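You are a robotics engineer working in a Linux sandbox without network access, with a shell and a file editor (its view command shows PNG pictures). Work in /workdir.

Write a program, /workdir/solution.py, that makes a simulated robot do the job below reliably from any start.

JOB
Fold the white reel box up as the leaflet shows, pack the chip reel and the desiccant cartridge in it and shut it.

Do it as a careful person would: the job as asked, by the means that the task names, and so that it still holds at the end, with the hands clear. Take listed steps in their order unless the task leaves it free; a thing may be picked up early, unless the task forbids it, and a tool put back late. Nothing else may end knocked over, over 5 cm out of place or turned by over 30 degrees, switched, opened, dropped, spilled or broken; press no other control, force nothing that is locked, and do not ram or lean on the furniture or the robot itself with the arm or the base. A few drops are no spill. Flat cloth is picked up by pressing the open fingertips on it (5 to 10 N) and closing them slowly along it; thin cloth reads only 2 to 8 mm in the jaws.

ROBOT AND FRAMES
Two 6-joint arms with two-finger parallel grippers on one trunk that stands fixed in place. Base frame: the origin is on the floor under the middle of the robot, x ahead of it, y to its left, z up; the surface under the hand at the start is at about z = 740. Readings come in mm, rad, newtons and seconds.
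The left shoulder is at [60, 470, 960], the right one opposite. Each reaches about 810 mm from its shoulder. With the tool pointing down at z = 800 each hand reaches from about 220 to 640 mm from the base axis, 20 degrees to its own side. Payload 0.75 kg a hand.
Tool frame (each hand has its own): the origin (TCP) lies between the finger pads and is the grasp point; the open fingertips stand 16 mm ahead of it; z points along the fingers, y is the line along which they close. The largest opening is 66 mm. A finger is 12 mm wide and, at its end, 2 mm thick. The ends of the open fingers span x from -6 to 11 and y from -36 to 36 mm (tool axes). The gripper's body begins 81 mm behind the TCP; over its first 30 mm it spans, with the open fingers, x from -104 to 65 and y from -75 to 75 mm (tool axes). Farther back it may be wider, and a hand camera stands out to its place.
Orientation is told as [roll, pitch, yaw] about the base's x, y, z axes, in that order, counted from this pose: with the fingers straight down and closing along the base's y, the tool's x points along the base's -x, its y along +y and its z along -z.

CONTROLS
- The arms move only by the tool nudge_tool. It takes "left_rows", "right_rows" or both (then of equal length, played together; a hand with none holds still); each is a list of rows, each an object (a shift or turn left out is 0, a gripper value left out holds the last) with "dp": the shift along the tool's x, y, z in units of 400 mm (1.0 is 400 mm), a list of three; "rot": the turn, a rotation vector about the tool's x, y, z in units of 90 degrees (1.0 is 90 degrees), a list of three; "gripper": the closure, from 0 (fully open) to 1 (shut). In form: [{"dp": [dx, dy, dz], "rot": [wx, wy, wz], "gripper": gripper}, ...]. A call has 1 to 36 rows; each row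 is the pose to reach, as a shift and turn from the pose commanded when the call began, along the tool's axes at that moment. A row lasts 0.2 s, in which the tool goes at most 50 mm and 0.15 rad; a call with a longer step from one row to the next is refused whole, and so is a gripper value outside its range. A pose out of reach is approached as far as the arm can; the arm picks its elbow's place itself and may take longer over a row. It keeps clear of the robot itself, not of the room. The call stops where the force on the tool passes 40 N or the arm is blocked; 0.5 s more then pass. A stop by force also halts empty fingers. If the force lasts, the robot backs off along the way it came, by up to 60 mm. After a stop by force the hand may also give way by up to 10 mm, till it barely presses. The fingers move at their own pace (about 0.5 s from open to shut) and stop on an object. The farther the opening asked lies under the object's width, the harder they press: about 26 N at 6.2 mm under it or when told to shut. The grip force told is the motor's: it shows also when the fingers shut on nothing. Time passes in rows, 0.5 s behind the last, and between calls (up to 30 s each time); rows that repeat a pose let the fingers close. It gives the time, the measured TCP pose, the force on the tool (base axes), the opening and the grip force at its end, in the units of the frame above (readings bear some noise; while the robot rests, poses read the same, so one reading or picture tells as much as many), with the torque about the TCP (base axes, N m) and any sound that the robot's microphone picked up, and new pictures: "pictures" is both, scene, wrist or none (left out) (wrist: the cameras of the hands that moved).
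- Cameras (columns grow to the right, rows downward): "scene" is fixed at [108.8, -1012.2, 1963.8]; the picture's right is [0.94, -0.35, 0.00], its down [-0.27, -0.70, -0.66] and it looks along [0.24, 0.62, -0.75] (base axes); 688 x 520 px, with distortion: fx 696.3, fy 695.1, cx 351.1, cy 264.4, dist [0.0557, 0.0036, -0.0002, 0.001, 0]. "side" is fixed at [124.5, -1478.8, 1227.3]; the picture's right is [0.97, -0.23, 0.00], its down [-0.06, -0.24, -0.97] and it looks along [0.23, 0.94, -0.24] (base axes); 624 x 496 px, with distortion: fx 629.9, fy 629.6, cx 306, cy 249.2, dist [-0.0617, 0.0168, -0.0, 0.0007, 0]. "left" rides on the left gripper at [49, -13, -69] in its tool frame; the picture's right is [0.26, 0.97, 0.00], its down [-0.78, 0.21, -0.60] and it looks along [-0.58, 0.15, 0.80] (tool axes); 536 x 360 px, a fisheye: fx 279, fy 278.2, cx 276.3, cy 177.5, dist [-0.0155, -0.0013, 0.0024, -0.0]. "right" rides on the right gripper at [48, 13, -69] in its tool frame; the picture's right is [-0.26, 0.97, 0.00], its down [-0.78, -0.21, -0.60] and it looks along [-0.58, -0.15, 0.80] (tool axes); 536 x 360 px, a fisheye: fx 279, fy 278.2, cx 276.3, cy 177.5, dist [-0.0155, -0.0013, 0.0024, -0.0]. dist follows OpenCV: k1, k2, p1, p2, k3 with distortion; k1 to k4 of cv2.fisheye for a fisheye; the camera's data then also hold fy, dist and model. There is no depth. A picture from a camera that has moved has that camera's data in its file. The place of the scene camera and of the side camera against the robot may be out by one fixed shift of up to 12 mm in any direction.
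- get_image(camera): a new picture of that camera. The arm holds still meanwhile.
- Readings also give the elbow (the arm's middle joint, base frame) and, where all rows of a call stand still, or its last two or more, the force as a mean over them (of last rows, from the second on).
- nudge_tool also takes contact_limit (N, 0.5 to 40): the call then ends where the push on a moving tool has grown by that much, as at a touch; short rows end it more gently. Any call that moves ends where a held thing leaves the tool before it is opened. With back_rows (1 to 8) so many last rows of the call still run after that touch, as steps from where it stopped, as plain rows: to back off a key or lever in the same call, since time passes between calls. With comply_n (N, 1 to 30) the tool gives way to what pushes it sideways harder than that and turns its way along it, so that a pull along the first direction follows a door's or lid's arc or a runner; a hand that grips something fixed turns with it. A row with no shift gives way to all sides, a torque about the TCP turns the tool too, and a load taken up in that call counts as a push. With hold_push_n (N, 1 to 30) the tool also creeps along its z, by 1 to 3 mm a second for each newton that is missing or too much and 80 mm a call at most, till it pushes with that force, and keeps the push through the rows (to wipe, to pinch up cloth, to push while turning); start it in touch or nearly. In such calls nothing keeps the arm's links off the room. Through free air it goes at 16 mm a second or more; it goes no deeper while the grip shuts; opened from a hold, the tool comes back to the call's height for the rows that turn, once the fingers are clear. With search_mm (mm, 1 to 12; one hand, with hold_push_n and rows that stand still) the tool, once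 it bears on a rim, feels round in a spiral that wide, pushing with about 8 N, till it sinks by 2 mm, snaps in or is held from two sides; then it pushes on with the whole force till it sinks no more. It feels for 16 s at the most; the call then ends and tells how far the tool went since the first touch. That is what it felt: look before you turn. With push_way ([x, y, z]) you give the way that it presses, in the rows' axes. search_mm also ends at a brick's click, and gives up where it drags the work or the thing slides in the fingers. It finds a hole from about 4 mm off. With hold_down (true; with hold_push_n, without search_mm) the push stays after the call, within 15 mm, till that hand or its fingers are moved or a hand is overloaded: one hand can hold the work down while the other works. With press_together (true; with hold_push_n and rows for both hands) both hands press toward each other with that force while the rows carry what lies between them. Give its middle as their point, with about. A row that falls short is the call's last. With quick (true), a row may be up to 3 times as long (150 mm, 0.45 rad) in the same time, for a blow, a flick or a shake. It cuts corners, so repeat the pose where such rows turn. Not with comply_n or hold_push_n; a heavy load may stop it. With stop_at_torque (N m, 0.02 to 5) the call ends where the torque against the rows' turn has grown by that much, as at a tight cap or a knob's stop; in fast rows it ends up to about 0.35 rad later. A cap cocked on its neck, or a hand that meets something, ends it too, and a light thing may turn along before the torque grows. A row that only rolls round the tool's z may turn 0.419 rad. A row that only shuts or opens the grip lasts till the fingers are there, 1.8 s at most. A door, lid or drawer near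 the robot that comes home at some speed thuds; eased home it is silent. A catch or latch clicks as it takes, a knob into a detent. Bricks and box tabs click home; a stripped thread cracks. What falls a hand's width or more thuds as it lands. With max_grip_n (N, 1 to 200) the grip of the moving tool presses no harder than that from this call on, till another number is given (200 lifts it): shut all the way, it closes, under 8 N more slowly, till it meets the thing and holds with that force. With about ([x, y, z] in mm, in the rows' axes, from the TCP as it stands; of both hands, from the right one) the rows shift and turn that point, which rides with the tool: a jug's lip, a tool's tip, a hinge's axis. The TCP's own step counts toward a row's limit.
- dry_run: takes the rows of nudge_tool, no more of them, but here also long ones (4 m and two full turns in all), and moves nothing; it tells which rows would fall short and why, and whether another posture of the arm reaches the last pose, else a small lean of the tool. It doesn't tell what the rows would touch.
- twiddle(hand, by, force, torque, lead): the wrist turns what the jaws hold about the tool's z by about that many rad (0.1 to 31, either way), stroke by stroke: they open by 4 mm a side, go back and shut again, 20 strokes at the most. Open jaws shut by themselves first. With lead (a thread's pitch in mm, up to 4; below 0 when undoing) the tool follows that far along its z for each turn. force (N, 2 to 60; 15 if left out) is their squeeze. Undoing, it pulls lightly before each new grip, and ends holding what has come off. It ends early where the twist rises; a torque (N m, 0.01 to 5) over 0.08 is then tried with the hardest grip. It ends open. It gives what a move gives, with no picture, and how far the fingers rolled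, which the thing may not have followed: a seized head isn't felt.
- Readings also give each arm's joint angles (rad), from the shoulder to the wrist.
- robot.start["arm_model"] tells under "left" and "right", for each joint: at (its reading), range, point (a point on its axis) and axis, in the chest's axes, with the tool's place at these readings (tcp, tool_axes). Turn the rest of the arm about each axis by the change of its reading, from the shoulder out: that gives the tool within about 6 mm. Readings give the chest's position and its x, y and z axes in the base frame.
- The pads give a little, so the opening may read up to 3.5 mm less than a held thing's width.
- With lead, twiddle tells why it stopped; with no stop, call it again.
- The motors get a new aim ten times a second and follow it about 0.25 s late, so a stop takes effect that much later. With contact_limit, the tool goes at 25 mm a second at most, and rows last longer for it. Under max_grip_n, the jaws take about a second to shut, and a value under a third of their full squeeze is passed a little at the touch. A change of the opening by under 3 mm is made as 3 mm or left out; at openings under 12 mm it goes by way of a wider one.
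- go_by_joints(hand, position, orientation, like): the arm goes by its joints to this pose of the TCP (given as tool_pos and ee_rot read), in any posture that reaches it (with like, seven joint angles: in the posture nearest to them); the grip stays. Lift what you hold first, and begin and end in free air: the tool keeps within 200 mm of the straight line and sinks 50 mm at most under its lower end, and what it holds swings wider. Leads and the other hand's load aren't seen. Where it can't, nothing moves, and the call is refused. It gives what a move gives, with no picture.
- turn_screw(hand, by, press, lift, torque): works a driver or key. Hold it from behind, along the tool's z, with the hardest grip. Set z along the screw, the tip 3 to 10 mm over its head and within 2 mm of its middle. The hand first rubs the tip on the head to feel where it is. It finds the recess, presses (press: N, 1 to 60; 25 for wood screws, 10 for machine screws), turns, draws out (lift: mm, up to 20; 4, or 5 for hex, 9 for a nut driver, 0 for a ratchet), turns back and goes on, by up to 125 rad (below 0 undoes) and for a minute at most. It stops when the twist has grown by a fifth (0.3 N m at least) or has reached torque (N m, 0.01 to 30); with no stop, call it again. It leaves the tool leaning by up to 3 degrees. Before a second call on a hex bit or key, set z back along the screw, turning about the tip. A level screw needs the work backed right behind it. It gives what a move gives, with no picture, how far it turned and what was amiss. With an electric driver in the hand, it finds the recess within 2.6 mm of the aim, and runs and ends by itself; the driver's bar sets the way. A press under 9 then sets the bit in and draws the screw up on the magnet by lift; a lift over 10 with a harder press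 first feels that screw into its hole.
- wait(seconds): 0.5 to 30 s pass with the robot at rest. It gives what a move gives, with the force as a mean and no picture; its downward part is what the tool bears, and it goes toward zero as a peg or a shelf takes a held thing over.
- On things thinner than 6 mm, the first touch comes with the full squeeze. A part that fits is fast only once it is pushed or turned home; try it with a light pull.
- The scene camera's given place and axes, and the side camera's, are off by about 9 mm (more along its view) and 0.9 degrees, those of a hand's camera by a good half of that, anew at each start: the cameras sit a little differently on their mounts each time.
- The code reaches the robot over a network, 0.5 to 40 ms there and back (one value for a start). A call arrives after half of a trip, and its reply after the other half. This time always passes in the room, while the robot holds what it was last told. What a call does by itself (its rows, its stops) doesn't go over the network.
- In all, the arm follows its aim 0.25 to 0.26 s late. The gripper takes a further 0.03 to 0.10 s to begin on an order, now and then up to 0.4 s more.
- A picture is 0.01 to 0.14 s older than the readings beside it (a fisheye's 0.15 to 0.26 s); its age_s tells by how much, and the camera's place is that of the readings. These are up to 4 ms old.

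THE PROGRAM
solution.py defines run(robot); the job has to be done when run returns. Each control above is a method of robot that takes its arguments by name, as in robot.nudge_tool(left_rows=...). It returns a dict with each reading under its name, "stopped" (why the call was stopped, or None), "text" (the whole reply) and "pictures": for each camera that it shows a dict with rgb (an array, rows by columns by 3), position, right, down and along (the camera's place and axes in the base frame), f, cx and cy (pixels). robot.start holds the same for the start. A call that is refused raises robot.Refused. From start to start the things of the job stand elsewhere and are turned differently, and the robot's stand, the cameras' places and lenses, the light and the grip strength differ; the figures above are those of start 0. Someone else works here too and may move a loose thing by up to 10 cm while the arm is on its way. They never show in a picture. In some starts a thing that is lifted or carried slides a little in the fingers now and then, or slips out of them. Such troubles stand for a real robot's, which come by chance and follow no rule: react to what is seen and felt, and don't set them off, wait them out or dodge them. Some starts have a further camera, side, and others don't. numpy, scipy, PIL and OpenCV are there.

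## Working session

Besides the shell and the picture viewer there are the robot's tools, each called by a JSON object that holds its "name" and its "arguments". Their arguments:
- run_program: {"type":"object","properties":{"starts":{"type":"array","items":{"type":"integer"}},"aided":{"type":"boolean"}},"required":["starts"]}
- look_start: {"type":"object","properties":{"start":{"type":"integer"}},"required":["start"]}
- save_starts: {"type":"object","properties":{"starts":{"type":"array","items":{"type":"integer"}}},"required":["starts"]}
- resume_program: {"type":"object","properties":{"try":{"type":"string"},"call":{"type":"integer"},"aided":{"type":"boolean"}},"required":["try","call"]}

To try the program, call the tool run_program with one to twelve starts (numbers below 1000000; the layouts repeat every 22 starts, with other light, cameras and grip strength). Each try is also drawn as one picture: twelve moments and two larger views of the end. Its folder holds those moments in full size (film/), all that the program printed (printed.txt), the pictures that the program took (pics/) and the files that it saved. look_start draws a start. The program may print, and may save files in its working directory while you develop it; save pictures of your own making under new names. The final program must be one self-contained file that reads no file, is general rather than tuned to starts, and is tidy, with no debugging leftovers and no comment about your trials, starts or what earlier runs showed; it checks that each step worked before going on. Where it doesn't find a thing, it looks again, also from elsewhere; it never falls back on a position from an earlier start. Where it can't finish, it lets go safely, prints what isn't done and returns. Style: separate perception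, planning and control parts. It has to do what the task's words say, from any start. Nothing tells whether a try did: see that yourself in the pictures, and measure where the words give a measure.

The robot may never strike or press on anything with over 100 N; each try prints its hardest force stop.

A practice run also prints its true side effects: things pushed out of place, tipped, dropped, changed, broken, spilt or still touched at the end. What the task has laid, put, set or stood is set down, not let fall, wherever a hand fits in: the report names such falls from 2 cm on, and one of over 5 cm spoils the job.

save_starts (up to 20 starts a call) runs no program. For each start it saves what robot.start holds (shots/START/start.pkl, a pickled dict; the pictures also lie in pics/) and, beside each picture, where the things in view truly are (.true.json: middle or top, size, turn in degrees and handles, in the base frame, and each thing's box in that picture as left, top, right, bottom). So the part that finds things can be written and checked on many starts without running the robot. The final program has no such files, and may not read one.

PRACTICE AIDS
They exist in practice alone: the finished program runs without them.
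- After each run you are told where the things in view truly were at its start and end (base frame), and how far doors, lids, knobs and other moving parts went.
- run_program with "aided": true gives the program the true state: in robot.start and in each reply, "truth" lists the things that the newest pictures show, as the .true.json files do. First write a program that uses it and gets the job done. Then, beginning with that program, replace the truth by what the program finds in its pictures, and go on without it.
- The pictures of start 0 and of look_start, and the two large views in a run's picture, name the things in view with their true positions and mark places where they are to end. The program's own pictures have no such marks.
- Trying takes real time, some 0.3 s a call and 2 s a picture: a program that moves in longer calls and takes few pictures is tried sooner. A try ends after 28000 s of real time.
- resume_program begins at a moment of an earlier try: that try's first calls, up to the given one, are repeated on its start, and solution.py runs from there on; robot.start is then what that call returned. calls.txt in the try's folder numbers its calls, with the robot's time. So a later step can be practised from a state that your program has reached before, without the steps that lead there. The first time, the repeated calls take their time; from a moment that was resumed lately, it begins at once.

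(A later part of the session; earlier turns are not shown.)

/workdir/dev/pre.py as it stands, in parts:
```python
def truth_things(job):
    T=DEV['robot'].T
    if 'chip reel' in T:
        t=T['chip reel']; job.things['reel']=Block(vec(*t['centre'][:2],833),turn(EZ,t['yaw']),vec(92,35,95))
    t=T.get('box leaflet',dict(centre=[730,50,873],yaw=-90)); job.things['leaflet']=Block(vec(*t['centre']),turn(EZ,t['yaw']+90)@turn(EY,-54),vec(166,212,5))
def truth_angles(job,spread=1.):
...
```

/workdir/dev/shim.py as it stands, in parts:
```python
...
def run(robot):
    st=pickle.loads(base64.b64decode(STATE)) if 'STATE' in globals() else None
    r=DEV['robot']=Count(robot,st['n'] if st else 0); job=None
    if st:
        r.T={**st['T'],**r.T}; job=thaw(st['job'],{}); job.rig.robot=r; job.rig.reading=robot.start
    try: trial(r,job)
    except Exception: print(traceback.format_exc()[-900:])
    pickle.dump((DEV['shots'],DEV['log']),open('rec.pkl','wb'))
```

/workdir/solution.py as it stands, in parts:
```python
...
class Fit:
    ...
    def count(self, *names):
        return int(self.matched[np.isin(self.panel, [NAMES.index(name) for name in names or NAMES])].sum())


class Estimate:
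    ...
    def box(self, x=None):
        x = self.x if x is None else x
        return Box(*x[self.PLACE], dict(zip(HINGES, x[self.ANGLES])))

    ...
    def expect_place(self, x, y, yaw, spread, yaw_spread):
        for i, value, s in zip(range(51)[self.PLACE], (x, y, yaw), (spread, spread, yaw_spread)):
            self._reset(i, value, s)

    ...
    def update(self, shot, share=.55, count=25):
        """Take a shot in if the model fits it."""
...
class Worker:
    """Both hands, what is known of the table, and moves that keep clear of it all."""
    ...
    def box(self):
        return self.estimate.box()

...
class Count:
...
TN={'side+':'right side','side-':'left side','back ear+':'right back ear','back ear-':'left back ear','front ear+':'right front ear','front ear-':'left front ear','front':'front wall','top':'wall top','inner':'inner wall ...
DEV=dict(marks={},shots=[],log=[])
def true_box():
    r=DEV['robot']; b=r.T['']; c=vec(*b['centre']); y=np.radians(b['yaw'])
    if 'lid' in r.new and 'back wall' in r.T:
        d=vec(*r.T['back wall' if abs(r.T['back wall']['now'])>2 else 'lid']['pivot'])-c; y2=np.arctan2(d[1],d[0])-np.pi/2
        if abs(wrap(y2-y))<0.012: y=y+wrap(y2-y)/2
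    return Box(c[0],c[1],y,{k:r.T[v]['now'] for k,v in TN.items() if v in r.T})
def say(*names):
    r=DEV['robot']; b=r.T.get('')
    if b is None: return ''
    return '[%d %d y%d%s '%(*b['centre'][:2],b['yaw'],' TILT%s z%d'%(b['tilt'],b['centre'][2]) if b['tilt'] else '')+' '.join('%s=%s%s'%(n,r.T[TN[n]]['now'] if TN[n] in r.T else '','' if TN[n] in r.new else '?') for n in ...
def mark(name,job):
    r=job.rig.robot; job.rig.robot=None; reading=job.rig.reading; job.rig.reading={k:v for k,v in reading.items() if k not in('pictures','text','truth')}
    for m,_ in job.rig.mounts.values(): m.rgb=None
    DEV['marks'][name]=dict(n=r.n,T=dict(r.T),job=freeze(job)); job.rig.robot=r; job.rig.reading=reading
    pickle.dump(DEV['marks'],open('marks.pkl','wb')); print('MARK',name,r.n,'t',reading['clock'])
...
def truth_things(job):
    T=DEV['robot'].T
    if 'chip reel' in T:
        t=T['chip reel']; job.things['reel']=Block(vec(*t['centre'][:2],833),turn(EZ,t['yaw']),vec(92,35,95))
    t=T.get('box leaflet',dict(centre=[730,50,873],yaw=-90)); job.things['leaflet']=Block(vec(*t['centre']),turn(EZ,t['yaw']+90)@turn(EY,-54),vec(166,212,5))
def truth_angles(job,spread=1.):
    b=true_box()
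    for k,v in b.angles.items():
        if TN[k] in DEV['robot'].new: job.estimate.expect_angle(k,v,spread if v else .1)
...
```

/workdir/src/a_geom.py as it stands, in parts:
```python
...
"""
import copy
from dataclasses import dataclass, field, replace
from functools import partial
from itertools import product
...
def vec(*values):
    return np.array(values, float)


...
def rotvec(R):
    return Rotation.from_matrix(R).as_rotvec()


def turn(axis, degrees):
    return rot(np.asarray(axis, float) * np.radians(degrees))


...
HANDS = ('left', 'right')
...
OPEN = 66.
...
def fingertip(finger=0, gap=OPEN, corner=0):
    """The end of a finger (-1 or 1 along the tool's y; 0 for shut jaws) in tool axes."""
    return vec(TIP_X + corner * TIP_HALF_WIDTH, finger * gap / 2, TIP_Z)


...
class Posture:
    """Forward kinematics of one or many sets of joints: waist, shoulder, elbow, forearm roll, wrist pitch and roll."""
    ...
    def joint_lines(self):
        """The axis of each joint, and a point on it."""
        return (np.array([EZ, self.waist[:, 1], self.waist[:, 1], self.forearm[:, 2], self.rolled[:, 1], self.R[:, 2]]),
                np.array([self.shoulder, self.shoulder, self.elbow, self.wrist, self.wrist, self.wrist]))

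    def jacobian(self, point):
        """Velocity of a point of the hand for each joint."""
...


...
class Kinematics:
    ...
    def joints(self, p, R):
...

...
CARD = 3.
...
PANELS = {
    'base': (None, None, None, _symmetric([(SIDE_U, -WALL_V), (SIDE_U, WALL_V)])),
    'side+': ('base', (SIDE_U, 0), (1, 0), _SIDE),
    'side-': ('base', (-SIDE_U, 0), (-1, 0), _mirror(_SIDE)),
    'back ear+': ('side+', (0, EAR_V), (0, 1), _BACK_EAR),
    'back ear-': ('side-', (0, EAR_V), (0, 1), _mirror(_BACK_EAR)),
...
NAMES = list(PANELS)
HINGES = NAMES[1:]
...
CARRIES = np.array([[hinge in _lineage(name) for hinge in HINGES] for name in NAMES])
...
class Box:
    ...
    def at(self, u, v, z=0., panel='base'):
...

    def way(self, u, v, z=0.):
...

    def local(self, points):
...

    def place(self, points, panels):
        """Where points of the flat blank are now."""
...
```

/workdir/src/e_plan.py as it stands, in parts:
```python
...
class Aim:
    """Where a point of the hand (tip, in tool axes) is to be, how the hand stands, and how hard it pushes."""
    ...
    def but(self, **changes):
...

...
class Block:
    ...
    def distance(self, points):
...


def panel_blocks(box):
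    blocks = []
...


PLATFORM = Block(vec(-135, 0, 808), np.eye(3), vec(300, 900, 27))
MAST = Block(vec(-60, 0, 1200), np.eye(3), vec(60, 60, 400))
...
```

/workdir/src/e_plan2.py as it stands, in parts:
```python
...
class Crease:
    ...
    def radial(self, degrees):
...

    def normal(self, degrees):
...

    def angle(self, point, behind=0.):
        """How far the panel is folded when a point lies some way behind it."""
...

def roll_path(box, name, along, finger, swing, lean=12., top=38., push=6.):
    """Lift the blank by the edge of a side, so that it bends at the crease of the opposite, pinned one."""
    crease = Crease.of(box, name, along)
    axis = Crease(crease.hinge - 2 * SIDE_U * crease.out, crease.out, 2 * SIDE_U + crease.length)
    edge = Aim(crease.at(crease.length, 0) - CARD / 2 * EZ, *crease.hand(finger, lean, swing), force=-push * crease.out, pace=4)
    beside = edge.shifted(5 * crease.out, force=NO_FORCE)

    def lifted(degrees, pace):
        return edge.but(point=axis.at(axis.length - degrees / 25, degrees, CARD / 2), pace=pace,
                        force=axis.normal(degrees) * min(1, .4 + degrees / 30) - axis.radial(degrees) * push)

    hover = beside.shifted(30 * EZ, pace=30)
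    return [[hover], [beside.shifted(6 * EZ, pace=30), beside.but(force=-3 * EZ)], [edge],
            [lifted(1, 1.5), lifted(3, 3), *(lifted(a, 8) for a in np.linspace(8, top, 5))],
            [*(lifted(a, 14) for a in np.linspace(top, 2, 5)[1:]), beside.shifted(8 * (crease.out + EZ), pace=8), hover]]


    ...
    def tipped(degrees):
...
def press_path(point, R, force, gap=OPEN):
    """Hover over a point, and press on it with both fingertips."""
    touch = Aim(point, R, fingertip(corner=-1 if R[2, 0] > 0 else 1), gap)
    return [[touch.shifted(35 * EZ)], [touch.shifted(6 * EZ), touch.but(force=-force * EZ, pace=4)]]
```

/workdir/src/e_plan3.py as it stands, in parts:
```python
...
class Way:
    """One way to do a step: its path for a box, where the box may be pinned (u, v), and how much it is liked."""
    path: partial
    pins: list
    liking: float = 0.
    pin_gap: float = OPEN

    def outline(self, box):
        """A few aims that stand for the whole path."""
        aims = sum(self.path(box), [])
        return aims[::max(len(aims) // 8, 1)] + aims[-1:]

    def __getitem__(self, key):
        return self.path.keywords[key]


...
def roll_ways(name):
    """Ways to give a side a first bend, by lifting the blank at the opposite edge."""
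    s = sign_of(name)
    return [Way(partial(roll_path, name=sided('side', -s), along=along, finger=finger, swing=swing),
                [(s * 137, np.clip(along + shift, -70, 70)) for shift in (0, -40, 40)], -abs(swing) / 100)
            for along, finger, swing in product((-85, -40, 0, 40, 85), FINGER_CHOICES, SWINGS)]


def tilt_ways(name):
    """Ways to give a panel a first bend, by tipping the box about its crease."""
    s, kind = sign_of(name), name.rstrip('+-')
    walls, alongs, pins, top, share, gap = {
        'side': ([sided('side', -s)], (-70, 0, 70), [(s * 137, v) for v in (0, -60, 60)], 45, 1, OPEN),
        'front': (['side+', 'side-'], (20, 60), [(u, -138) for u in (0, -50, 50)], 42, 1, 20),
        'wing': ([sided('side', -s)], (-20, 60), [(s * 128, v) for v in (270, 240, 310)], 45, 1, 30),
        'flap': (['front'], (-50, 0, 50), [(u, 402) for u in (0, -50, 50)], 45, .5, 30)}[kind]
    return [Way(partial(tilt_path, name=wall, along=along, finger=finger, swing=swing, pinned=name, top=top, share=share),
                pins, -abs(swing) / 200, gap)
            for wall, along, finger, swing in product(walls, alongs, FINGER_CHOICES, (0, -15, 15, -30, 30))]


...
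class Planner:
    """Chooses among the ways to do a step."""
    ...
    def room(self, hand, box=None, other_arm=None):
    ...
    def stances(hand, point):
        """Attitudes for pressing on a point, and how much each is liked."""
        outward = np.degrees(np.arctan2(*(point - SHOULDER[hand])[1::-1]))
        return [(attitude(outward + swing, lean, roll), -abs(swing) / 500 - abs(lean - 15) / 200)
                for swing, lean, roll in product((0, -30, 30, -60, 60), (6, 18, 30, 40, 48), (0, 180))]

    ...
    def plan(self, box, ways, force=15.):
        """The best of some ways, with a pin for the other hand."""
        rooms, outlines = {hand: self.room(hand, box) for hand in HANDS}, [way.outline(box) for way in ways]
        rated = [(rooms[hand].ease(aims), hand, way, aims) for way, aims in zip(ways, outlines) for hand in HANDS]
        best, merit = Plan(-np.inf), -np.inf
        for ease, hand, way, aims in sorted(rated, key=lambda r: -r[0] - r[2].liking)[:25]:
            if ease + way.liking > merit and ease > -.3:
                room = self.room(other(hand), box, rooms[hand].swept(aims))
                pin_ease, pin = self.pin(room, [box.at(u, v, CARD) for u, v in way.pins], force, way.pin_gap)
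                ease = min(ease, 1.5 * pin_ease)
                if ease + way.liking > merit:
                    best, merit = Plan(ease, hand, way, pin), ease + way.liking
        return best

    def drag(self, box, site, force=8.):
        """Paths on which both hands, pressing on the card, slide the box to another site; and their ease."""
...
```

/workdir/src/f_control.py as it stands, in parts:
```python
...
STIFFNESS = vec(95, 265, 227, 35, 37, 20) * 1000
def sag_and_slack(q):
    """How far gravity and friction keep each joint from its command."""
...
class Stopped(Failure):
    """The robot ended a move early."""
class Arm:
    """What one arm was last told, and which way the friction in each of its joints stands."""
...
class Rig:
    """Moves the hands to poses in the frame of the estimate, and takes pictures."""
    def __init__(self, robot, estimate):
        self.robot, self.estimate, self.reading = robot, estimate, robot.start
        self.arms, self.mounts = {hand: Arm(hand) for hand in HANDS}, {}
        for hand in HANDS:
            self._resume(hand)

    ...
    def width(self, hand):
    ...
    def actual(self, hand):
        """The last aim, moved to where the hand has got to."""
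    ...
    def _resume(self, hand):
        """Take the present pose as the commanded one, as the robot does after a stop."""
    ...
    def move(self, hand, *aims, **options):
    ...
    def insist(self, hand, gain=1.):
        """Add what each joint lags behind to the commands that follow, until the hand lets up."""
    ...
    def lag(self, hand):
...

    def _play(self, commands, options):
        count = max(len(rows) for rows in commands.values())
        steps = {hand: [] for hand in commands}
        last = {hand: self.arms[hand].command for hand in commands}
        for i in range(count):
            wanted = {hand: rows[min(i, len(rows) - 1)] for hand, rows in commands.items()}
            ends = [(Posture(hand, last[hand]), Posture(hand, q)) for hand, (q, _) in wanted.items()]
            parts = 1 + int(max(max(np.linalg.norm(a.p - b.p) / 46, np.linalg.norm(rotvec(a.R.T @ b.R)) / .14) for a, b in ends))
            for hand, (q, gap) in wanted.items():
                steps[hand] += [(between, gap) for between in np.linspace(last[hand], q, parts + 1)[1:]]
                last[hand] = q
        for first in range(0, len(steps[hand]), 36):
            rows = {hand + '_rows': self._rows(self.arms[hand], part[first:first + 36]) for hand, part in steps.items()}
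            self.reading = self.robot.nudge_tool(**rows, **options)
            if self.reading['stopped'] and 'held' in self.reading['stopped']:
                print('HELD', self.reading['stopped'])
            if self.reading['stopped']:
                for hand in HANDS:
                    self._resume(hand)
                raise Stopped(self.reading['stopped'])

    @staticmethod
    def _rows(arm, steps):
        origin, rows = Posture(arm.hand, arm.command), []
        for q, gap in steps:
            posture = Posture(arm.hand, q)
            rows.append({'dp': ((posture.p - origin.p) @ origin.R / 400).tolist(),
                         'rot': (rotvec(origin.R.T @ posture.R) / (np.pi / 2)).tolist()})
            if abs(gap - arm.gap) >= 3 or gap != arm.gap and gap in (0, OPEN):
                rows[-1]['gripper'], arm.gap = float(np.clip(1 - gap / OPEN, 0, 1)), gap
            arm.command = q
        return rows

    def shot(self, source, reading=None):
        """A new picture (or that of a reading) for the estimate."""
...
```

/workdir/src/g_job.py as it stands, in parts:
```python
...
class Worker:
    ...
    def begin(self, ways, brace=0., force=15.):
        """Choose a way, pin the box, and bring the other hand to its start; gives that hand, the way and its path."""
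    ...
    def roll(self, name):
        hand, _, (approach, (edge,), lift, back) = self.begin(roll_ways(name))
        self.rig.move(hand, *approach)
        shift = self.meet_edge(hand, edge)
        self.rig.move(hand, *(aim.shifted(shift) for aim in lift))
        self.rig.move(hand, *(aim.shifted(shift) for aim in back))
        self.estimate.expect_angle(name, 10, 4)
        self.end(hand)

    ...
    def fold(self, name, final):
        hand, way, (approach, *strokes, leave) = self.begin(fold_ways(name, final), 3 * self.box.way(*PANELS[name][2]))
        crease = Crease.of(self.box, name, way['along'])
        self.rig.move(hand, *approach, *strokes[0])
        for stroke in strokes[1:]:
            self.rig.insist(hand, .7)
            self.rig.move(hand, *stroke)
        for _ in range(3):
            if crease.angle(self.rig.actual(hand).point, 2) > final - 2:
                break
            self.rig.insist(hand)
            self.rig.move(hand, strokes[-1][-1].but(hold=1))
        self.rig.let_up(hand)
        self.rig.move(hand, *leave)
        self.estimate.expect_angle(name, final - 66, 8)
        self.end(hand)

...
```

```bash
cd /workdir && python3 - <<'E'
s=open('src/f_control.py').read()
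a=s.index('    def _play(self'); b=s.index('    @staticmethod\n    def _rows')
s=s[:a]+'''    def _play(self, commands, options):
        steps = {hand: [] for hand in commands}
        last = {hand: self.arms[hand].command for hand in commands}
        for i in range(max(len(rows) for rows in commands.values())):
            wanted = {hand: rows[min(i, len(rows) - 1)] for hand, rows in commands.items()}
            ends = [(Posture(hand, last[hand]), Posture(hand, q)) for hand, (q, _) in wanted.items()]
            parts = 1 + int(max(max(np.linalg.norm(a.p - b.p) / 46, np.linalg.norm(rotvec(a.R.T @ b.R)) / .14) for a, b in ends))
            for hand, (q, gap) in wanted.items():
                steps[hand] += [(between, gap) for between in np.linspace(last[hand], q, parts + 1)[1:]]
                last[hand] = q
        for first in range(0, len(steps[hand]), 36):
            rows = {hand + '_rows': self._rows(self.arms[hand], part[first:first + 36]) for hand, part in steps.items()}
            self.reading = self.robot.nudge_tool(**rows, **options)
            self.clicks += self.reading['text'].count('click')
            stop = self.reading['stopped']
            if stop and 'held thing' in stop:
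                row = re.search(r'row (\\d+)', stop)
                return self._play_on(steps, first + (int(row[1]) if row else 36), options)
            if stop:
                for hand in HANDS:
                    self._resume(hand)
                raise Stopped(stop)

    def _play_on(self, steps, done, options):
        """The robot also stops where card merely slides out from between the fingers: play the remaining rows."""
        rest = {}
        for hand, arm in self.arms.items():
            rest[hand] = steps[hand][min(done, len(steps[hand])) - 1:] if hand in steps else [(arm.command, arm.gap)]
            arm.command, arm.gap = self.joints(hand), rest[hand][0][1]
        self._play(rest, options)

'''+s[b:]
s=s.replace("self.arms, self.mounts = {hand: Arm(hand) for hand in HANDS}, {}","self.arms, self.mounts, self.clicks = {hand: Arm(hand) for hand in HANDS}, {}, 0")
open('src/f_control.py','w').write(s)
s=open('src/a_geom.py').read().replace('import copy\n','import copy\nimport re\n'); open('src/a_geom.py','w').write(s)
E
cat > dev/hook.py <<'E'
WATCH=[]; OUT=[]
def flush():
    if OUT: print('   '+' | '.join(OUT)); OUT.clear()
def truth_sync(job,look=True):
    if look: job.rig.shot('scene')
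    b=true_box(); job.estimate.expect_place(*b.origin[:2],b.yaw,1,.008); truth_angles(job)
def upgrade(job):
    job.planner=Planner(job.estimate,job.things); job.rig.clicks=getattr(job.rig,'clicks',0)
    for a in job.rig.arms.values(): a.bias=getattr(a,'bias',np.zeros(6))
    truth_things(job)
_move0=Rig.move
def _move(s,hand,*aims,**o):
    try: _move0(s,hand,*aims,**o)
    finally:
        if WATCH and hand==WATCH[0]:
            T=s.robot.T; R=s.estimate.box().R; t=T['']['tilt']
            OUT.append('(%.0f,%.0f,%.0f)'%tuple(-s.lag(hand)@R)+'/'.join('%.0f'%T[TN[n]]['now'] if TN[n] in s.robot.new else '?' for n in WATCH[1:])+(' t%d'%t if t else '')+(' g%.0f'%s.width(hand) if 3<s.width(hand)<64 else ''))
Rig.move=_move
_note0=Count.note
def _note(s,r):
    import re
    t=r.get('text','') if hasattr(r,'get') else ''
    for m in re.findall(r'[^.;\n]*(?:click|thud|crack|short|held thing)[^.;\n]*',t): OUT.append('<'+m.strip()[:90]+'>')
    return _note0(s,r)
Count.note=_note
_plan0=Planner.plan
def _plan(s,*a,**k):
    p=_plan0(s,*a,**k); OUT.append('%.2f %s %s'%(p.ease,p.hand,p.way and ' '.join('%s%s'%(k[0],v) for k,v in p.way.path.keywords.items() if k not in('pinned','top','share','final')))); WATCH[:]=[p.hand]+DEV.get('watch',[]); return p
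Planner.plan=_plan
_end0=Worker.end
def _end(s,hand): WATCH.clear(); _end0(s,hand)
Worker.end=_end
def _locate(s,hand):
    s.rig.shot(hand); e=s.box; truth_sync(s,False); d=e.local(s.box.origin)
    if np.abs(d).max()>2.5: OUT.append('pinshift %.0f,%.0f'%(d[0],d[1]))
Worker.locate=_locate
def do(job,skill,*args,watch=None):
    names=watch or [a for a in args if isinstance(a,str)]; DEV['watch']=names
    try: getattr(job,skill)(*args)
    finally: WATCH.clear(); truth_sync(job); print(skill,say(*names),'n%d'%DEV['robot'].n); flush()
E
cat > dev/x1.py <<'E'
def trial(robot,job):
    upgrade(job); truth_sync(job)
    do(job,'roll','side+'); do(job,'fold','side+',168,watch=['side+','front ear+']); mark('one',job)
    do(job,'tilt','side-',watch=['side-','side+']); do(job,'fold','side-',168,watch=['side-','front ear-']); mark('sides',job)
    for n in('front ear+','front ear-','back ear+','back ear-'): do(job,'sweep_ear',n,watch=[n,PANELS[n][0]])
    mark('ears',job)
E
cat > dev/fake.py <<'E'
# a stand-in robot without physics: checks that a trial runs and plans
import sys,pickle,json,types,os,time,numpy as np
src=open('/workdir/solution.py').read(); m=types.ModuleType('sol'); sys.modules['sol']=m; G=m.__dict__; exec(compile(src,'solution.py','exec'),G)
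from scipy.spatial.transform import Rotation
os.chdir('/tmp')
class Fake:
    Refused=RuntimeError
    def __init__(s,k):
        s.start=pickle.load(open(f'/workdir/shots/{k}/start.pkl','rb')); T={}
        for c in s.start['pictures']:
            for t in json.load(open(f'/workdir/shots/{k}/pics/000_{c}.true.json'))['things']: T[t['name']]=t
        s.start['truth']=list(T.values()); s.start['text']=''
        if 'STATE' in G:
            st=pickle.loads(G['base64'].b64decode(G['STATE'])); s.start.update(G['thaw'](st['job'],{}).rig.reading); s.start['truth']=[]
        s.r=dict(s.start); s.cmd={h:s.pose(h) for h in('left','right')}
    def pose(s,h): return np.array(s.r[h+'_tool_pos']),Rotation.from_euler('xyz',s.r[h+'_ee_rot']).as_matrix()@G['HAND_DOWN']
    def set(s,h,p,R):
        s.cmd[h]=p,R; a=G['DEV'].get('arms',{}).get(h)
        if a is not None: P=G['Posture'](h,a.q); p,R=P.p,P.R
        s.r[h+'_tool_pos']=p; s.r[h+'_ee_rot']=Rotation.from_matrix(R@G['HAND_DOWN']).as_euler('xyz')
    def go_by_joints(s,hand,position,orientation): s.set(hand,np.array(position),Rotation.from_euler('xyz',orientation).as_matrix()@G['HAND_DOWN']); return dict(s.r)
    def nudge_tool(s,**k):
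        for h in('left','right'):
            if h+'_rows' in k:
                r=k[h+'_rows'][-1]; p,R=s.cmd[h]; s.set(h,p+R@r['dp']*400,R@Rotation.from_rotvec(np.array(r['rot'])*np.pi/2).as_matrix()); n=len(k[h+'_rows'])
                for r in k[h+'_rows']:
                    if 'gripper' in r: s.r[h+'_gripper_width']=66*(1-r['gripper'])
        s.r['clock']=round(s.r['clock']+.2*n+.5,1); return dict(s.r)
    def get_image(s,camera): return dict(s.r)
    def wait(s,seconds): return dict(s.r)
i0=G['Rig']._play
def play(s,c,o): G['DEV']['arms']=s.arms; i0(s,c,o)
G['Rig']._play=play; G['Rig'].move=G['_move0']
G['Estimate'].update=lambda s,*a,**k:G['Fit'](np.zeros(99,int),np.ones(99,bool))
G['Rig'].shot=lambda s,*a,**k:None
G['truth_sync']=lambda *a,**k:None; G['say']=lambda *a:' '.join(a); G['DEV']['fake']=True
t=time.time(); G['run'](Fake(int(sys.argv[1]))); print('cpu %.0f s'%(time.time()-t))
E
dev/mk "pre hook x1" 025_start17 cal && python3 dev/fake.py 17
```

```text
call 24
roll side+ n36
   0.78 left nside- a0 f1 s-12
fold side+ front ear+ n46
   0.78 right nside+ a-85 f-1 s24 l8
MARK one 46 t 99.5
tilt side- side+ n55
   0.72 right nside+ a-70 f-1 s15
fold side- front ear- n65
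   0.34 left nside- a-40 f1 s0 l14
MARK sides 65 t 151.6
sweep_ear front ear+ side+ n73
   1.00 right nfront ear+ h90 l15 r0
sweep_ear front ear- side- n81
   1.00 right nfront ear- h0 l0 r180
sweep_ear back ear+ side+ n89
   0.98 left nback ear+ h0 l15 r0
sweep_ear back ear- side- n97
   1.00 left nback ear- h90 l15 r0
MARK ears 97 t 245.8
cpu 4 s
```

{"name": "resume_program", "arguments": {"try": "025_start17", "call": 24, "aided": true}}

```text
start 17: the program ran to its end; ended at 91 s after 24 calls; force stops 1, the hardest at 42 N; side effects: ship box is still touched; ship box right side is still touched; picture: runs/035_start17/film.png
truly, at the start (base frame, mm): white reel box middle [413.0, 61.0, 741.0], turned -21.0 degrees; chip reel middle [626.0, -257.0, 835.0], turned 32.0 degrees; white reel box inside top [414.0, 63.0, 743.0], turned -21.0 degrees; desiccant cartridge middle [373.0, 518.0, 748.0], turned 145.0 degrees; white reel box left back ear middle [339.0, 236.0, 741.0], turned to 0.0 degrees (shut 90.0, open 0.0); white reel box back wall middle [462.0, 189.0, 741.0], turned to -0.0 degrees (shut 90.0, open 0.0); white reel box left side middle [290.0, 108.0, 741.0], turned to 0.0 degrees (shut 90.0, open 0.0); white reel box left lid wing middle [396.0, 360.0, 741.0], turned to 0.0 degrees (shut 90.0, open 0.0); white reel box lid middle [509.0, 312.0, 741.0], turned to 0.0 degrees (shut 90.0, open 0.0); white reel box right back ear middle [585.0, 142.0, 741.0], turned to 0.0 degrees (shut 90.0, open 0.0); white reel box right side middle [537.0, 14.0, 741.0], turned to 0.0 degrees (shut 90.0, open 0.0); white reel box left front ear middle [241.0, -20.0, 741.0], turned to -0.0 degrees (shut 90.0, open 0.0); white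 reel box right lid wing middle [625.0, 272.0, 741.0], turned to 0.0 degrees (shut 90.0, open 0.0); white reel box front wall middle [364.0, -67.0, 741.0], turned to -0.0 degrees (shut 90.0, open 0.0); white reel box lid flap middle [555.0, 432.0, 741.0], turned to 0.0 degrees (shut 90.0, open 0.0); white reel box wall top middle [354.0, -94.0, 741.0], turned to -0.0 degrees (shut 90.0, open 0.0)
truly, at the end (base frame, mm): white reel box middle [412.0, 55.0, 741.0], turned -22.0 degrees; chip reel middle [626.0, -257.0, 835.0], turned 32.0 degrees; white reel box inside top [413.0, 56.0, 743.0], turned -22.0 degrees; desiccant cartridge middle [373.0, 518.0, 748.0], turned 145.0 degrees; white reel box right front ear middle [453.0, -90.0, 777.0], turned to -70.5 degrees (shut 90.0, open 0.0); white reel box front wall middle [360.0, -72.0, 742.0], turned to 0.2 degrees (shut 90.0, open 0.0); white reel box right side middle [489.0, 23.0, 751.0], turned to 157.9 degrees (shut 90.0, open 0.0); white reel box left side middle [290.0, 105.0, 742.0], turned to 0.2 degrees (shut 90.0, open 0.0); white reel box left front ear middle [238.0, -22.0, 742.0], turned to 0.0 degrees (shut 90.0, open 0.0); white reel box wall top middle [349.0, -99.0, 742.0], turned to -0.1 degrees (shut 90.0, open 0.0); white reel box inner wall middle [338.0, -125.0, 742.0], turned to -0.0 degrees (shut 90.0, open 0.0); white reel box right back ear middle [543.0, 128.0, 776.0], turned to -71.8 degrees (shut 90.0, open 0.0); white reel box back wall middle [465.0, 182.0, 742.0], turned to 0.0 degrees (shut 90.0, open 0.0); white reel box left back ear middle [342.0, 232.0, 742.0], turned to 0.0 degrees (shut 90.0, open 0.0); reel holder middle [624.0, -258.0, 761.0], turned -58.0 degrees;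 white reel box lid middle [515.0, 304.0, 742.0], turned to 0.0 degrees (shut 90.0, open 0.0)
truly, parts that move: white reel box left back ear turns from 90 (shut) to 0 (open) degrees: 0 at the start, 0 to 0 on the way, 0 at the end; white reel box back wall turns from 90 (shut) to 0 (open) degrees: -0 at the start, -0 to 0.1 on the way, 0 at the end; white reel box left side turns from 90 (shut) to 0 (open) degrees: 0 at the start, -0.1 to 0.2 on the way, 0.2 at the end; white reel box left lid wing turns from 90 (shut) to 0 (open) degrees: 0 at the start, 0 to 0 on the way, -0 at the end; white reel box lid turns from 90 (shut) to 0 (open) degrees: 0 at the start, 0 to 0 on the way, 0 at the end; white reel box right back ear turns from 90 (shut) to 0 (open) degrees: 0 at the start, -77 to 0.1 on the way, -71.8 at the end; white reel box right side turns from 90 (shut) to 0 (open) degrees: 0 at the start, 0 to 160.7 on the way, 157.9 at the end; white reel box left front ear turns from 90 (shut) to 0 (open) degrees: -0 at the start, -0 to -0 on the way, 0 at the end
roll [411 58 y-21 side+=4.4?] n38
   0.80 left nside- a0 f1 s-12 | (-0,1,1)-0 | (6,2,1)-0 | (0,0,0)-0 | (11,5,-2)1 t1 | (2,-0,1)1 t1
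fold [412 55 y-22 side+=157.9 front ear+=-70.5] n48
   0.66 right nside+ a-85 f-1 s24 l14 | (5,-6,3)87/0 | (-1,-3,-1)136/-3 | (7,-1,10)150/-35 | (4,-1,4)161/-72 | (0,0,0)158/-71
skill)(*args)
         ~~~~~~~~~~~~~~~~~~^^^^^^^
  File "solution.py", line 1477, in fold
    self.rig.move(hand, strokes[-1][-1].but(hold=1))
    ~~~~~~~~~~~~~^^^^^^^^^^^^^^^^^^^^^^^^^^^^^^^^^^^
  File "solution.py", line 1592, in _move
    try: _move0(s,hand,*aims,**o)
         ~~~~~~^^^^^^^^^^^^^^^^^^
  File "solution.py", line 1255, in move
    self.move_both({hand: aims}, **options)
    ~~~~~~~~~~~~~~^^^^^^^^^^^^^^^^^^^^^^^^^
  File "solution.py", line 1269, in move_both
    self._play(commands, options)
    ~~~~~~~~~~^^^^^^^^^^^^^^^^^^^
  File "solution.py", line 1541, in _play
    _play0(s,commands,options)
    ~~~~~~^^^^^^^^^^^^^^^^^^^^
  File "solution.py", line 1320, in _play
    raise Stopped(stop)
<run_path>.Stopped: stopped in row 2 (right hand): the force on the tool passed its limit at 42 N (the readings are from after the stop); the commanded pose is now the measured one
```

```bash
cd /workdir && python3 - <<'E'
s=open('src/e_plan2.py').read()
s=s.replace("lean=12., top=38., push=6.):","lean=12., top=34., push=6.5):")
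s=s.replace("""        return edge.but(point=axis.at(axis.length - degrees / 25, degrees, CARD / 2), pace=pace,
                        force=axis.normal(degrees) * min(1, .4 + degrees / 30) - axis.radial(degrees) * push)""","""        force = axis.normal(degrees) * min(1, .4 + degrees / 30) - axis.radial(degrees) * (push + min(degrees / 10, 2))
        return edge.but(point=axis.at(axis.length - degrees / 14, degrees, CARD / 2), force=force, pace=pace)""")
s=s.replace("""            [*(lifted(a, 14) for a in np.linspace(top, 2, 5)[1:]), beside""","""            [*(lifted(a, 14).but(force=-3 * crease.out) for a in np.linspace(top, 2, 5)[1:]), beside""")
open('src/e_plan2.py','w').write(s)
s=open('src/g_job.py').read()
s=s.replace("self.begin(roll_ways(name))","self.begin(roll_ways(name), -3.5 * self.box.way(*PANELS[name][2]))")
s=s.replace("""        for stroke in strokes[1:]:
            self.rig.insist(hand, .7)
            self.rig.move(hand, *stroke)
        for _ in range(3):
            if crease.angle(self.rig.actual(hand).point, 2) > final - 2:
                break
            self.rig.insist(hand)
            self.rig.move(hand, strokes[-1][-1].but(hold=1))
""","""        with suppress(Stopped):
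            for stroke in strokes[1:]:
                self.rig.insist(hand, .7)
                self.rig.move(hand, *stroke)
            for _ in range(2):
                if crease.angle(self.rig.actual(hand).point, 2) < final - 3:
                    self.rig.insist(hand, .8)
                    self.rig.move(hand, strokes[-1][-1].but(hold=1))
""")
open('src/g_job.py','w').write(s)
s=open('src/a_geom.py').read().replace('from dataclasses','from contextlib import suppress\nfrom dataclasses'); open('src/a_geom.py','w').write(s)
s=open('dev/shim.py').read().replace("print(traceback.format_exc()[-900:])","print(' < '.join('%s:%d'%(f.name,f.lineno) for f in traceback.extract_tb(__import__('sys').exc_info()[2])[:0:-1] if f.name[0]!='_'),traceback.format_exc().splitlines()[-1][:200])"); open('dev/shim.py','w').write(s)
E
cat > dev/x1.py <<'E'
def trial(robot,job):
    upgrade(job); truth_sync(job)
    do(job,'roll','side+',watch=['side+','side-']); do(job,'fold','side+',155,watch=['side+','front ear+']); mark('one',job)
    do(job,'tilt','side-',watch=['side-','side+']); do(job,'fold','side-',155,watch=['side-','front ear-']); mark('sides',job)
    for n in('front ear+','front ear-','back ear+','back ear-'): do(job,'sweep_ear',n,watch=[n,PANELS[n][0]])
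    mark('ears',job); W=['front','top','inner','side+','side-']
    do(job,'tilt','front',watch=W); mark('tilted',job); do(job,'work_front',curl_path,watch=W); mark('curled',job)
    do(job,'work_front',tuck_path,watch=W+['front ear+','front ear-']); mark('tray',job)
E
dev/mk "pre hook x1" 025_start17 cal && python3 dev/fake.py 17 | tail -12
```

```text
call 24
   1.00 left nback ear- h90 l15 r90
MARK ears 97 t 247.4
tilt front top inner side+ side- n106
   0.97 left nside- a20 f1 s0
MARK tilted 106 t 271.5
work_front front top inner side+ side- n115
   0.74 right f-1 s-12
MARK curled 115 t 299.8
work_front front top inner side+ side- front ear+ front ear- n126
   0.40 right f1 s12
MARK tray 126 t 330.1
cpu 4 s
```

{"name": "resume_program", "arguments": {"try": "025_start17", "call": 24, "aided": true}}

```text
start 17: the program ran to its end; ended at 57 s after 10 calls; force stops 1, the hardest at 40 N; side effects: ship box right side is still touched; picture: runs/036_start17/film.png
truly, at the start (base frame, mm): white reel box middle [413.0, 61.0, 741.0], turned -21.0 degrees; chip reel middle [626.0, -257.0, 835.0], turned 32.0 degrees; white reel box inside top [414.0, 63.0, 743.0], turned -21.0 degrees; desiccant cartridge middle [373.0, 518.0, 748.0], turned 145.0 degrees; white reel box left back ear middle [339.0, 236.0, 741.0], turned to 0.0 degrees (shut 90.0, open 0.0); white reel box back wall middle [462.0, 189.0, 741.0], turned to -0.0 degrees (shut 90.0, open 0.0); white reel box left side middle [290.0, 108.0, 741.0], turned to 0.0 degrees (shut 90.0, open 0.0); white reel box left lid wing middle [396.0, 360.0, 741.0], turned to 0.0 degrees (shut 90.0, open 0.0); white reel box lid middle [509.0, 312.0, 741.0], turned to 0.0 degrees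 (shut 90.0, open 0.0); white reel box right back ear middle [585.0, 142.0, 741.0], turned to 0.0 degrees (shut 90.0, open 0.0); white reel box right side middle [537.0, 14.0, 741.0], turned to 0.0 degrees (shut 90.0, open 0.0); white reel box left front ear middle [241.0, -20.0, 741.0], turned to -0.0 degrees (shut 90.0, open 0.0); white reel box right lid wing middle [625.0, 272.0, 741.0], turned to 0.0 degrees (shut 90.0, open 0.0); white reel box front wall middle [364.0, -67.0, 741.0], turned to -0.0 degrees (shut 90.0, open 0.0); white reel box lid flap middle [555.0, 432.0, 741.0], turned to 0.0 degrees (shut 90.0, open 0.0); white reel box wall top middle [354.0, -94.0, 741.0], turned to -0.0 degrees (shut 90.0, open 0.0)
truly, at the end (base frame, mm): white reel box middle [413.0, 61.0, 742.0], turned -21.0 degrees; chip reel middle [626.0, -257.0, 835.0], turned 32.0 degrees; white reel box inside top [414.0, 62.0, 744.0], turned -21.0 degrees; desiccant cartridge middle [373.0, 518.0, 748.0], turned 145.0 degrees; white reel box right side middle [536.0, 14.0, 741.0], turned to 0.5 degrees (shut 90.0, open 0.0); white reel box right front ear middle [487.0, -115.0, 742.0], turned to 1.4 degrees (shut 90.0, open 0.0); white reel box front wall middle [364.0, -68.0, 743.0], turned to 0.1 degrees (shut 90.0, open 0.0); white reel box left side middle [289.0, 108.0, 746.0], turned to 5.0 degrees (shut 90.0, open 0.0); white reel box wall top middle [354.0, -95.0, 743.0], turned to -0.0 degrees (shut 90.0, open 0.0); white reel box right back ear middle [585.0, 142.0, 742.0], turned to 0.1 degrees (shut 90.0, open 0.0); white reel box inner wall middle [344.0, -121.0, 743.0], turned to -0.0 degrees (shut 90.0, open 0.0); white reel box left back ear middle [338.0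, 235.0, 746.0], turned to -0.2 degrees (shut 90.0, open 0.0); white reel box back wall middle [462.0, 189.0, 742.0], turned to -0.0 degrees (shut 90.0, open 0.0); white reel box left front ear middle [241.0, -21.0, 746.0], turned to -0.3 degrees (shut 90.0, open 0.0); reel holder middle [624.0, -258.0, 761.0], turned -58.0 degrees; box leaflet middle [779.0, 118.0, 873.0], turned -95.0 degrees
truly, parts that move: white reel box left back ear turns from 90 (shut) to 0 (open) degrees: 0 at the start, -0.2 to 0 on the way, -0.2 at the end; white reel box back wall turns from 90 (shut) to 0 (open) degrees: -0 at the start, -0 to -0 on the way, -0 at the end; white reel box left side turns from 90 (shut) to 0 (open) degrees: 0 at the start, 0 to 5 on the way, 5 at the end; white reel box left lid wing turns from 90 (shut) to 0 (open) degrees: 0 at the start, 0 to 0 on the way, -0 at the end; white reel box lid turns from 90 (shut) to 0 (open) degrees: 0 at the start, 0 to 0 on the way, 0 at the end; white reel box right back ear turns from 90 (shut) to 0 (open) degrees: 0 at the start, 0 to 0.1 on the way, 0.1 at the end; white reel box right side turns from 90 (shut) to 0 (open) degrees: 0 at the start, 0 to 0.5 on the way, 0.5 at the end; white reel box left front ear turns from 90 (shut) to 0 (open) degrees: -0 at the start, -0.3 to -0 on the way, -0.3 at the end
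roll [413 61 y-21 TILT1 z742 side+=0.5 side-=5.0] n34
   0.80 left nside- a0 f1 s-12 | (-1,-0,1)-0/-0 | (7,1,1)-0/-0 | (1,0,-0)-0/-0 | (0,0,0)0/5 t1
move_both:1270 < move:1256 < roll:1455 < do:1619 < trial:1623 <run_path>.Stopped: stopped in row 26 (right hand): the force on the tool passed its limit at 40 N (the readings are from after the stop); the commanded pose is now the measured one
```

```bash
cd /workdir && cat > dev/an13.py <<'E'
exec(open('/workdir/dev/lib.py').read())
for run in sys.argv[1:]:
    S,L=pickle.load(open(f'/workdir/runs/{run}/rec.pkl','rb'))
    for l in L:
        if l['force'][2]<-7 and l['z']<745:
            q=l['meas']; P=Posture(l['h'],q); sag,slack=sag_and_slack(q); tau=(l['cmd']+sag-q)*STIFFNESS; ax,o=P.joint_lines(); J=np.c_[P.jacobian(P.p),ax]
            W=np.linalg.solve(J,tau); f=lambda t:np.linalg.solve(J,t)[:3]
            print(run[:3],l['n'],l['h'][0],'d%.0f'%np.linalg.norm((P.p-P.shoulder)[:2]),'q',q[1:5].round(2).tolist(),'ff',l['force'].round(),'read',l['F'],'%.0f'%np.linalg.norm(l['F']),'model',-W[:3].round(),'rub',l['rub'][:3],'%.0f %.0f'%tuple(np.linalg.norm(f(np.eye(6)[i]*slack*STIFFNESS)) for i in(1,2)))
E
python3 dev/an13.py 036_start17 035_start17 027_start17 033_start17 026_start17 025_start4 2>&1 | cut -c1-200
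```

```text
036 28 r d635 q [1.02, 1.0, -0.41, 0.76] ff [ -3.   1. -15.] read [-5.2, -8.4, 20.7] 23 model [-11. -17.  27.] rub [ 1.  1. -1.] 21 13
035 28 r d636 q [1.03, 1.0, -0.41, 0.75] ff [  0.   0. -15.] read [-1.8, -0.6, 19.1] 19 model [-14. -15.  25.] rub [ 1.  1. -1.] 21 13
035 41 l d531 q [0.79, 1.5, 0.73, 0.76] ff [  3.  -1. -15.] read [-5.0, 6.1, 21.1] 23 model [-8. 18. 27.] rub [-0.8  1.  -1. ] 15 8
027 103 l d522 q [0.69, 1.62, -0.3, 0.52] ff [ -0.  -0. -10.] read [-5.5, 4.8, 15.9] 17 model [-19.  16.  25.] rub [-0.8  1.  -0. ] 14 8
027 117 l d536 q [0.81, 1.4, -0.38, 0.8] ff [ -0.  -0. -10.] read [-0.2, 2.0, 18.9] 19 model [-12.  10.  21.] rub [-0.8  1.  -0.5] 15 9
027 131 r d560 q [0.82, 1.37, 0.35, 0.71] ff [ -0.  -0. -10.] read [-8.0, -9.1, 19.6] 23 model [-16. -19.  23.] rub [ 1.  1. -1.] 15 9
027 145 r d563 q [0.8, 1.4, 0.04, 0.62] ff [ -0.  -0. -10.] read [-6.5, -8.5, 21.0] 24 model [-18. -22.  25.] rub [ 1.   1.  -0.5] 15 9
027 160 l d531 q [0.8, 1.47, -0.65, 0.76] ff [ -0.  -0. -14.] read [-8.3, 7.5, 25.0] 27 model [-23.  19.  29.] rub [-0.8  1.  -1. ] 15 9
033 160 r d495 q [0.73, 1.56, -0.43, 0.79] ff [ -0.  -0. -14.] read [-5.1, -8.6, 21.7] 24 model [-13. -21.  26.] rub [ 1.  1. -1.] 14 8
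033 177 l d519 q [0.76, 1.49, -0.39, 0.76] ff [ -0.  -0. -14.] read [-7.6, 6.3, 18.6] 21 model [-15.  12.  25.] rub [-0.8  1.  -0.5] 14 8
026 27 r d642 q [0.98, 1.09, 0.05, 0.58] ff [ -0.  -0. -14.] read [0.3, -0.5, 23.1] 23 model [-16. -14.  26.] rub [ 1.  1. -1.] 19 12
026 42 l d468 q [0.64, 1.75, -0.47, 0.63] ff [ -0.  -0. -14.] read [-3.3, 7.1, 22.3] 24 model [-7. 12. 25.] rub [-0.7  1.  -0.7] 13 7
026 57 l d522 q [0.68, 1.73, -0.77, 0.37] ff [ -0.  -0. -14.] read [-2.4, 8.8, 23.8] 25 model [-10.  16.  26.] rub [-0.7  1.  -1. ] 14 7
026 76 r d641 q [0.98, 1.15, 0.85, 0.6] ff [ -0.  -0. -14.] read [-13.1, -13.1, 27.1] 33 model [-28. -27.  31.] rub [ 1.  1. -1.] 18 11
025 26 l d608 q [1.09, 0.88, -0.52, 1.06] ff [ -0.  -0. -14.] read [-5.9, 14.5, 24.0] 29 model [-18.  41.  28.] rub [-0.8  1.  -1. ] 24 15
```

```bash
cd /workdir && ls runs/036_start17/film | tr '\n' ' '; python3 - <<'E'
import cv2,glob,numpy as np
f=sorted(glob.glob('/workdir/runs/036_start17/film/*')); print(cv2.imread(f[0]).shape)
ims=[cv2.imread(x) for x in f[8:12]]; cv2.imwrite('/workdir/v/a.png',np.vstack([np.hstack(ims[:2]),np.hstack(ims[2:])]))
E
```

```text
00_34s.png 01_37s.png 02_37s.png 03_43s.png 04_43s.png 05_49s.png 06_49s.png 07_57s.png 08_57s.png 09_57s.png 10_57s.png 11_57s.png (400, 640, 3)
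```

View /workdir/v/a.png

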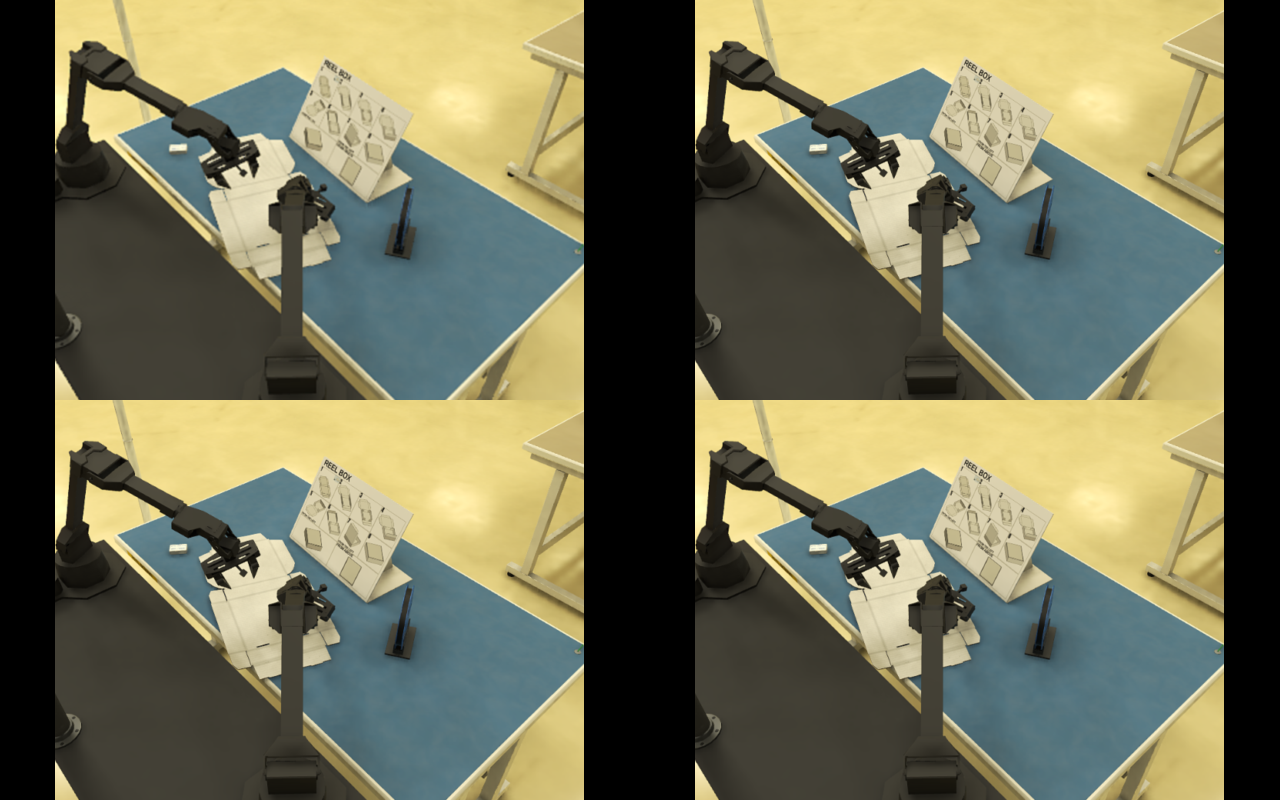

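```bash
cd /workdir && python3 - <<'E'
s=open('src/e_plan.py').read()
s=s.replace('''PLATFORM = Block''','''def tipped_blocks(box, pinned, degrees):
    """The panels that rise when the box is tipped about the crease of a pinned one."""
    axis, centre = box.hinges[pinned]
    R = turn(axis, -degrees)
    return [Block(centre + R @ (block.centre - centre), R @ block.R, block.half)
            for block, stays in zip(panel_blocks(box), CARRIES[:, HINGES.index(pinned)]) if not stays]


def outline_points(box):
    """Points all round the edges of the panels, and the panel of each."""
    flat = [(*(vec(*a) + (vec(*b) - a) * share), CARD / 2, k) for k, name in enumerate(NAMES)
            for a, b in zip(PANELS[name][3], np.roll(PANELS[name][3], -1, 0)) for share in (0, .5)]
    flat = np.array(flat)
    return box.place(flat[:, :3], flat[:, 3].astype(int)), flat[:, 3].astype(int)


def tipped_points(box, pinned, degrees):
    """Points of the card all along its way when the box is tipped."""
    (axis, centre), (points, panels) = box.hinges[pinned], outline_points(box)
    points = points[~CARRIES[panels, HINGES.index(pinned)]] - centre
    return np.vstack([centre + points @ turn(axis, -angle).T for angle in np.linspace(6, degrees, 6)])


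PLATFORM = Block''')
open('src/e_plan.py','w').write(s)
s=open('src/e_plan3.py').read()
s=s.replace('''    pin_gap: float = OPEN
''','''    pin_gap: float = OPEN
    tips: tuple = None
''')
s=s.replace('''"""One way to do a step: its path for a box, where the box may be pinned (u, v), and how much it is liked."""''','''"""One way to do a step: its path for a box, where the box may be pinned (u, v), how much it is liked,
    the pinning hand's opening, and the panel and angle about which it tips the box."""''')
s=s.replace('''for shift in (0, -40, 40)], -abs(swing) / 100)''','''for shift in (0, -40, 40)], -abs(swing) / 100, tips=(name, 36))''')
s=s.replace("pins, -abs(swing) / 200, gap)","pins, -abs(swing) / 200, gap, (name, top))")
s=s.replace('''                pin_ease, pin =''','''                room.blocks += tipped_blocks(box, *way.tips) if way.tips else []
                pin_ease, pin =''')
s=s.replace("product((0, -30, 30, -60, 60), (6, 18, 30, 40, 48), (0, 180))","product((0, -25, 25, -50, 50, -75, 75), (6, 16, 26, 36, 46), (0, 180))")
s=s.replace("        return best\n\n    def drag","""        if ways[0].tips:
            best.ease = min(best.ease, (self.room_for(tipped_points(box, *ways[0].tips)) - 3) / 15)
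        return best

    def room_for(self, points):
        return np.min([block.distance(points).min(-1) for block in (PLATFORM, *self.things.values())], 0)

    def drag""")
open('src/e_plan3.py','w').write(s)
E
dev/mk "pre hook x1" 025_start17 cal && python3 dev/fake.py 17 | cut -c1-150 | grep -v MARK
```

```text
call 24
roll side+ side- n36
   0.17 left nside- a-40 f1 s0
fold side+ front ear+ n46
   0.84 right nside+ a-85 f1 s24 l8
tilt side- side+ n55
   0.50 right nside+ a-70 f-1 s15
fold side- front ear- n65
   0.34 left nside- a-40 f1 s0 l14
sweep_ear front ear+ side+ n73
   1.00 right nfront ear+ h90 l15 r0
sweep_ear front ear- side- n81
   1.00 right nfront ear- h0 l0 r180
sweep_ear back ear+ side+ n89
   0.86 left nback ear+ h0 l15 r270
sweep_ear back ear- side- n97
   1.00 left nback ear- h90 l15 r90
tilt front top inner side+ side- n106
   0.38 left nside- a20 f1 s0
work_front front top inner side+ side- n115
   0.74 right f-1 s-12
work_front front top inner side+ side- front ear+ front ear- n126
   0.40 right f1 s12
cpu 7 s
```

```bash
cd /workdir && python3 - <<'E'
s=open('src/e_plan2.py').read()
s=s.replace('''    """Hover over a point, and press on it with both fingertips."""
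    touch = Aim(point, R, fingertip(corner=-1 if R[2, 0] > 0 else 1), gap)
''','''    """Hover over a point, and press on it with both fingertips, or with the lower one if they are not level."""
    if abs(R[2, 1]) < .05:
        touch = Aim(point, R, fingertip(corner=-1 if R[2, 0] > 0 else 1), gap)
    else:
        touch = Aim(point, R, fingertip(-np.sign(R[2, 1]), OPEN + 3))
''')
open('src/e_plan2.py','w').write(s)
s=open('src/e_plan3.py').read()
s=s.replace("-abs(swing) / 500 - abs(lean - 15) / 200)","-abs(swing) / 500 - abs(lean - 15) / 200 - roll % 180 / 400)")
s=s.replace("(6, 16, 26, 36, 46), (0, 180))","(6, 16, 26, 36, 46), (0, 90, 180, 270))")
open('src/e_plan3.py','w').write(s)
E
dev/mk "pre hook x1" 025_start17 cal && python3 dev/fake.py 17 | cut -c1-150 | grep -v MARK | grep -A1 -E "^(roll|tilt|cpu)"
```

```text
call 24
roll side+ side- n36
   0.17 left nside- a0 f1 s-12
--
tilt side- side+ n55
   0.50 right nside+ a-70 f-1 s15
--
tilt front top inner side+ side- n106
   0.69 left nside- a20 f1 s0
--
cpu 7 s
```

```bash
cd /workdir && sed -i 's/dict(centre=\[730,50,873\],yaw=-90)/dict(centre=[779,118,873],yaw=-95)/' dev/pre.py && dev/mk "pre hook x1" 025_start17 cal && python3 dev/fake.py 17 | head -2
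```

```text
call 24
roll side+ side- n36
   0.78 left nside- a0 f1 s-12
```

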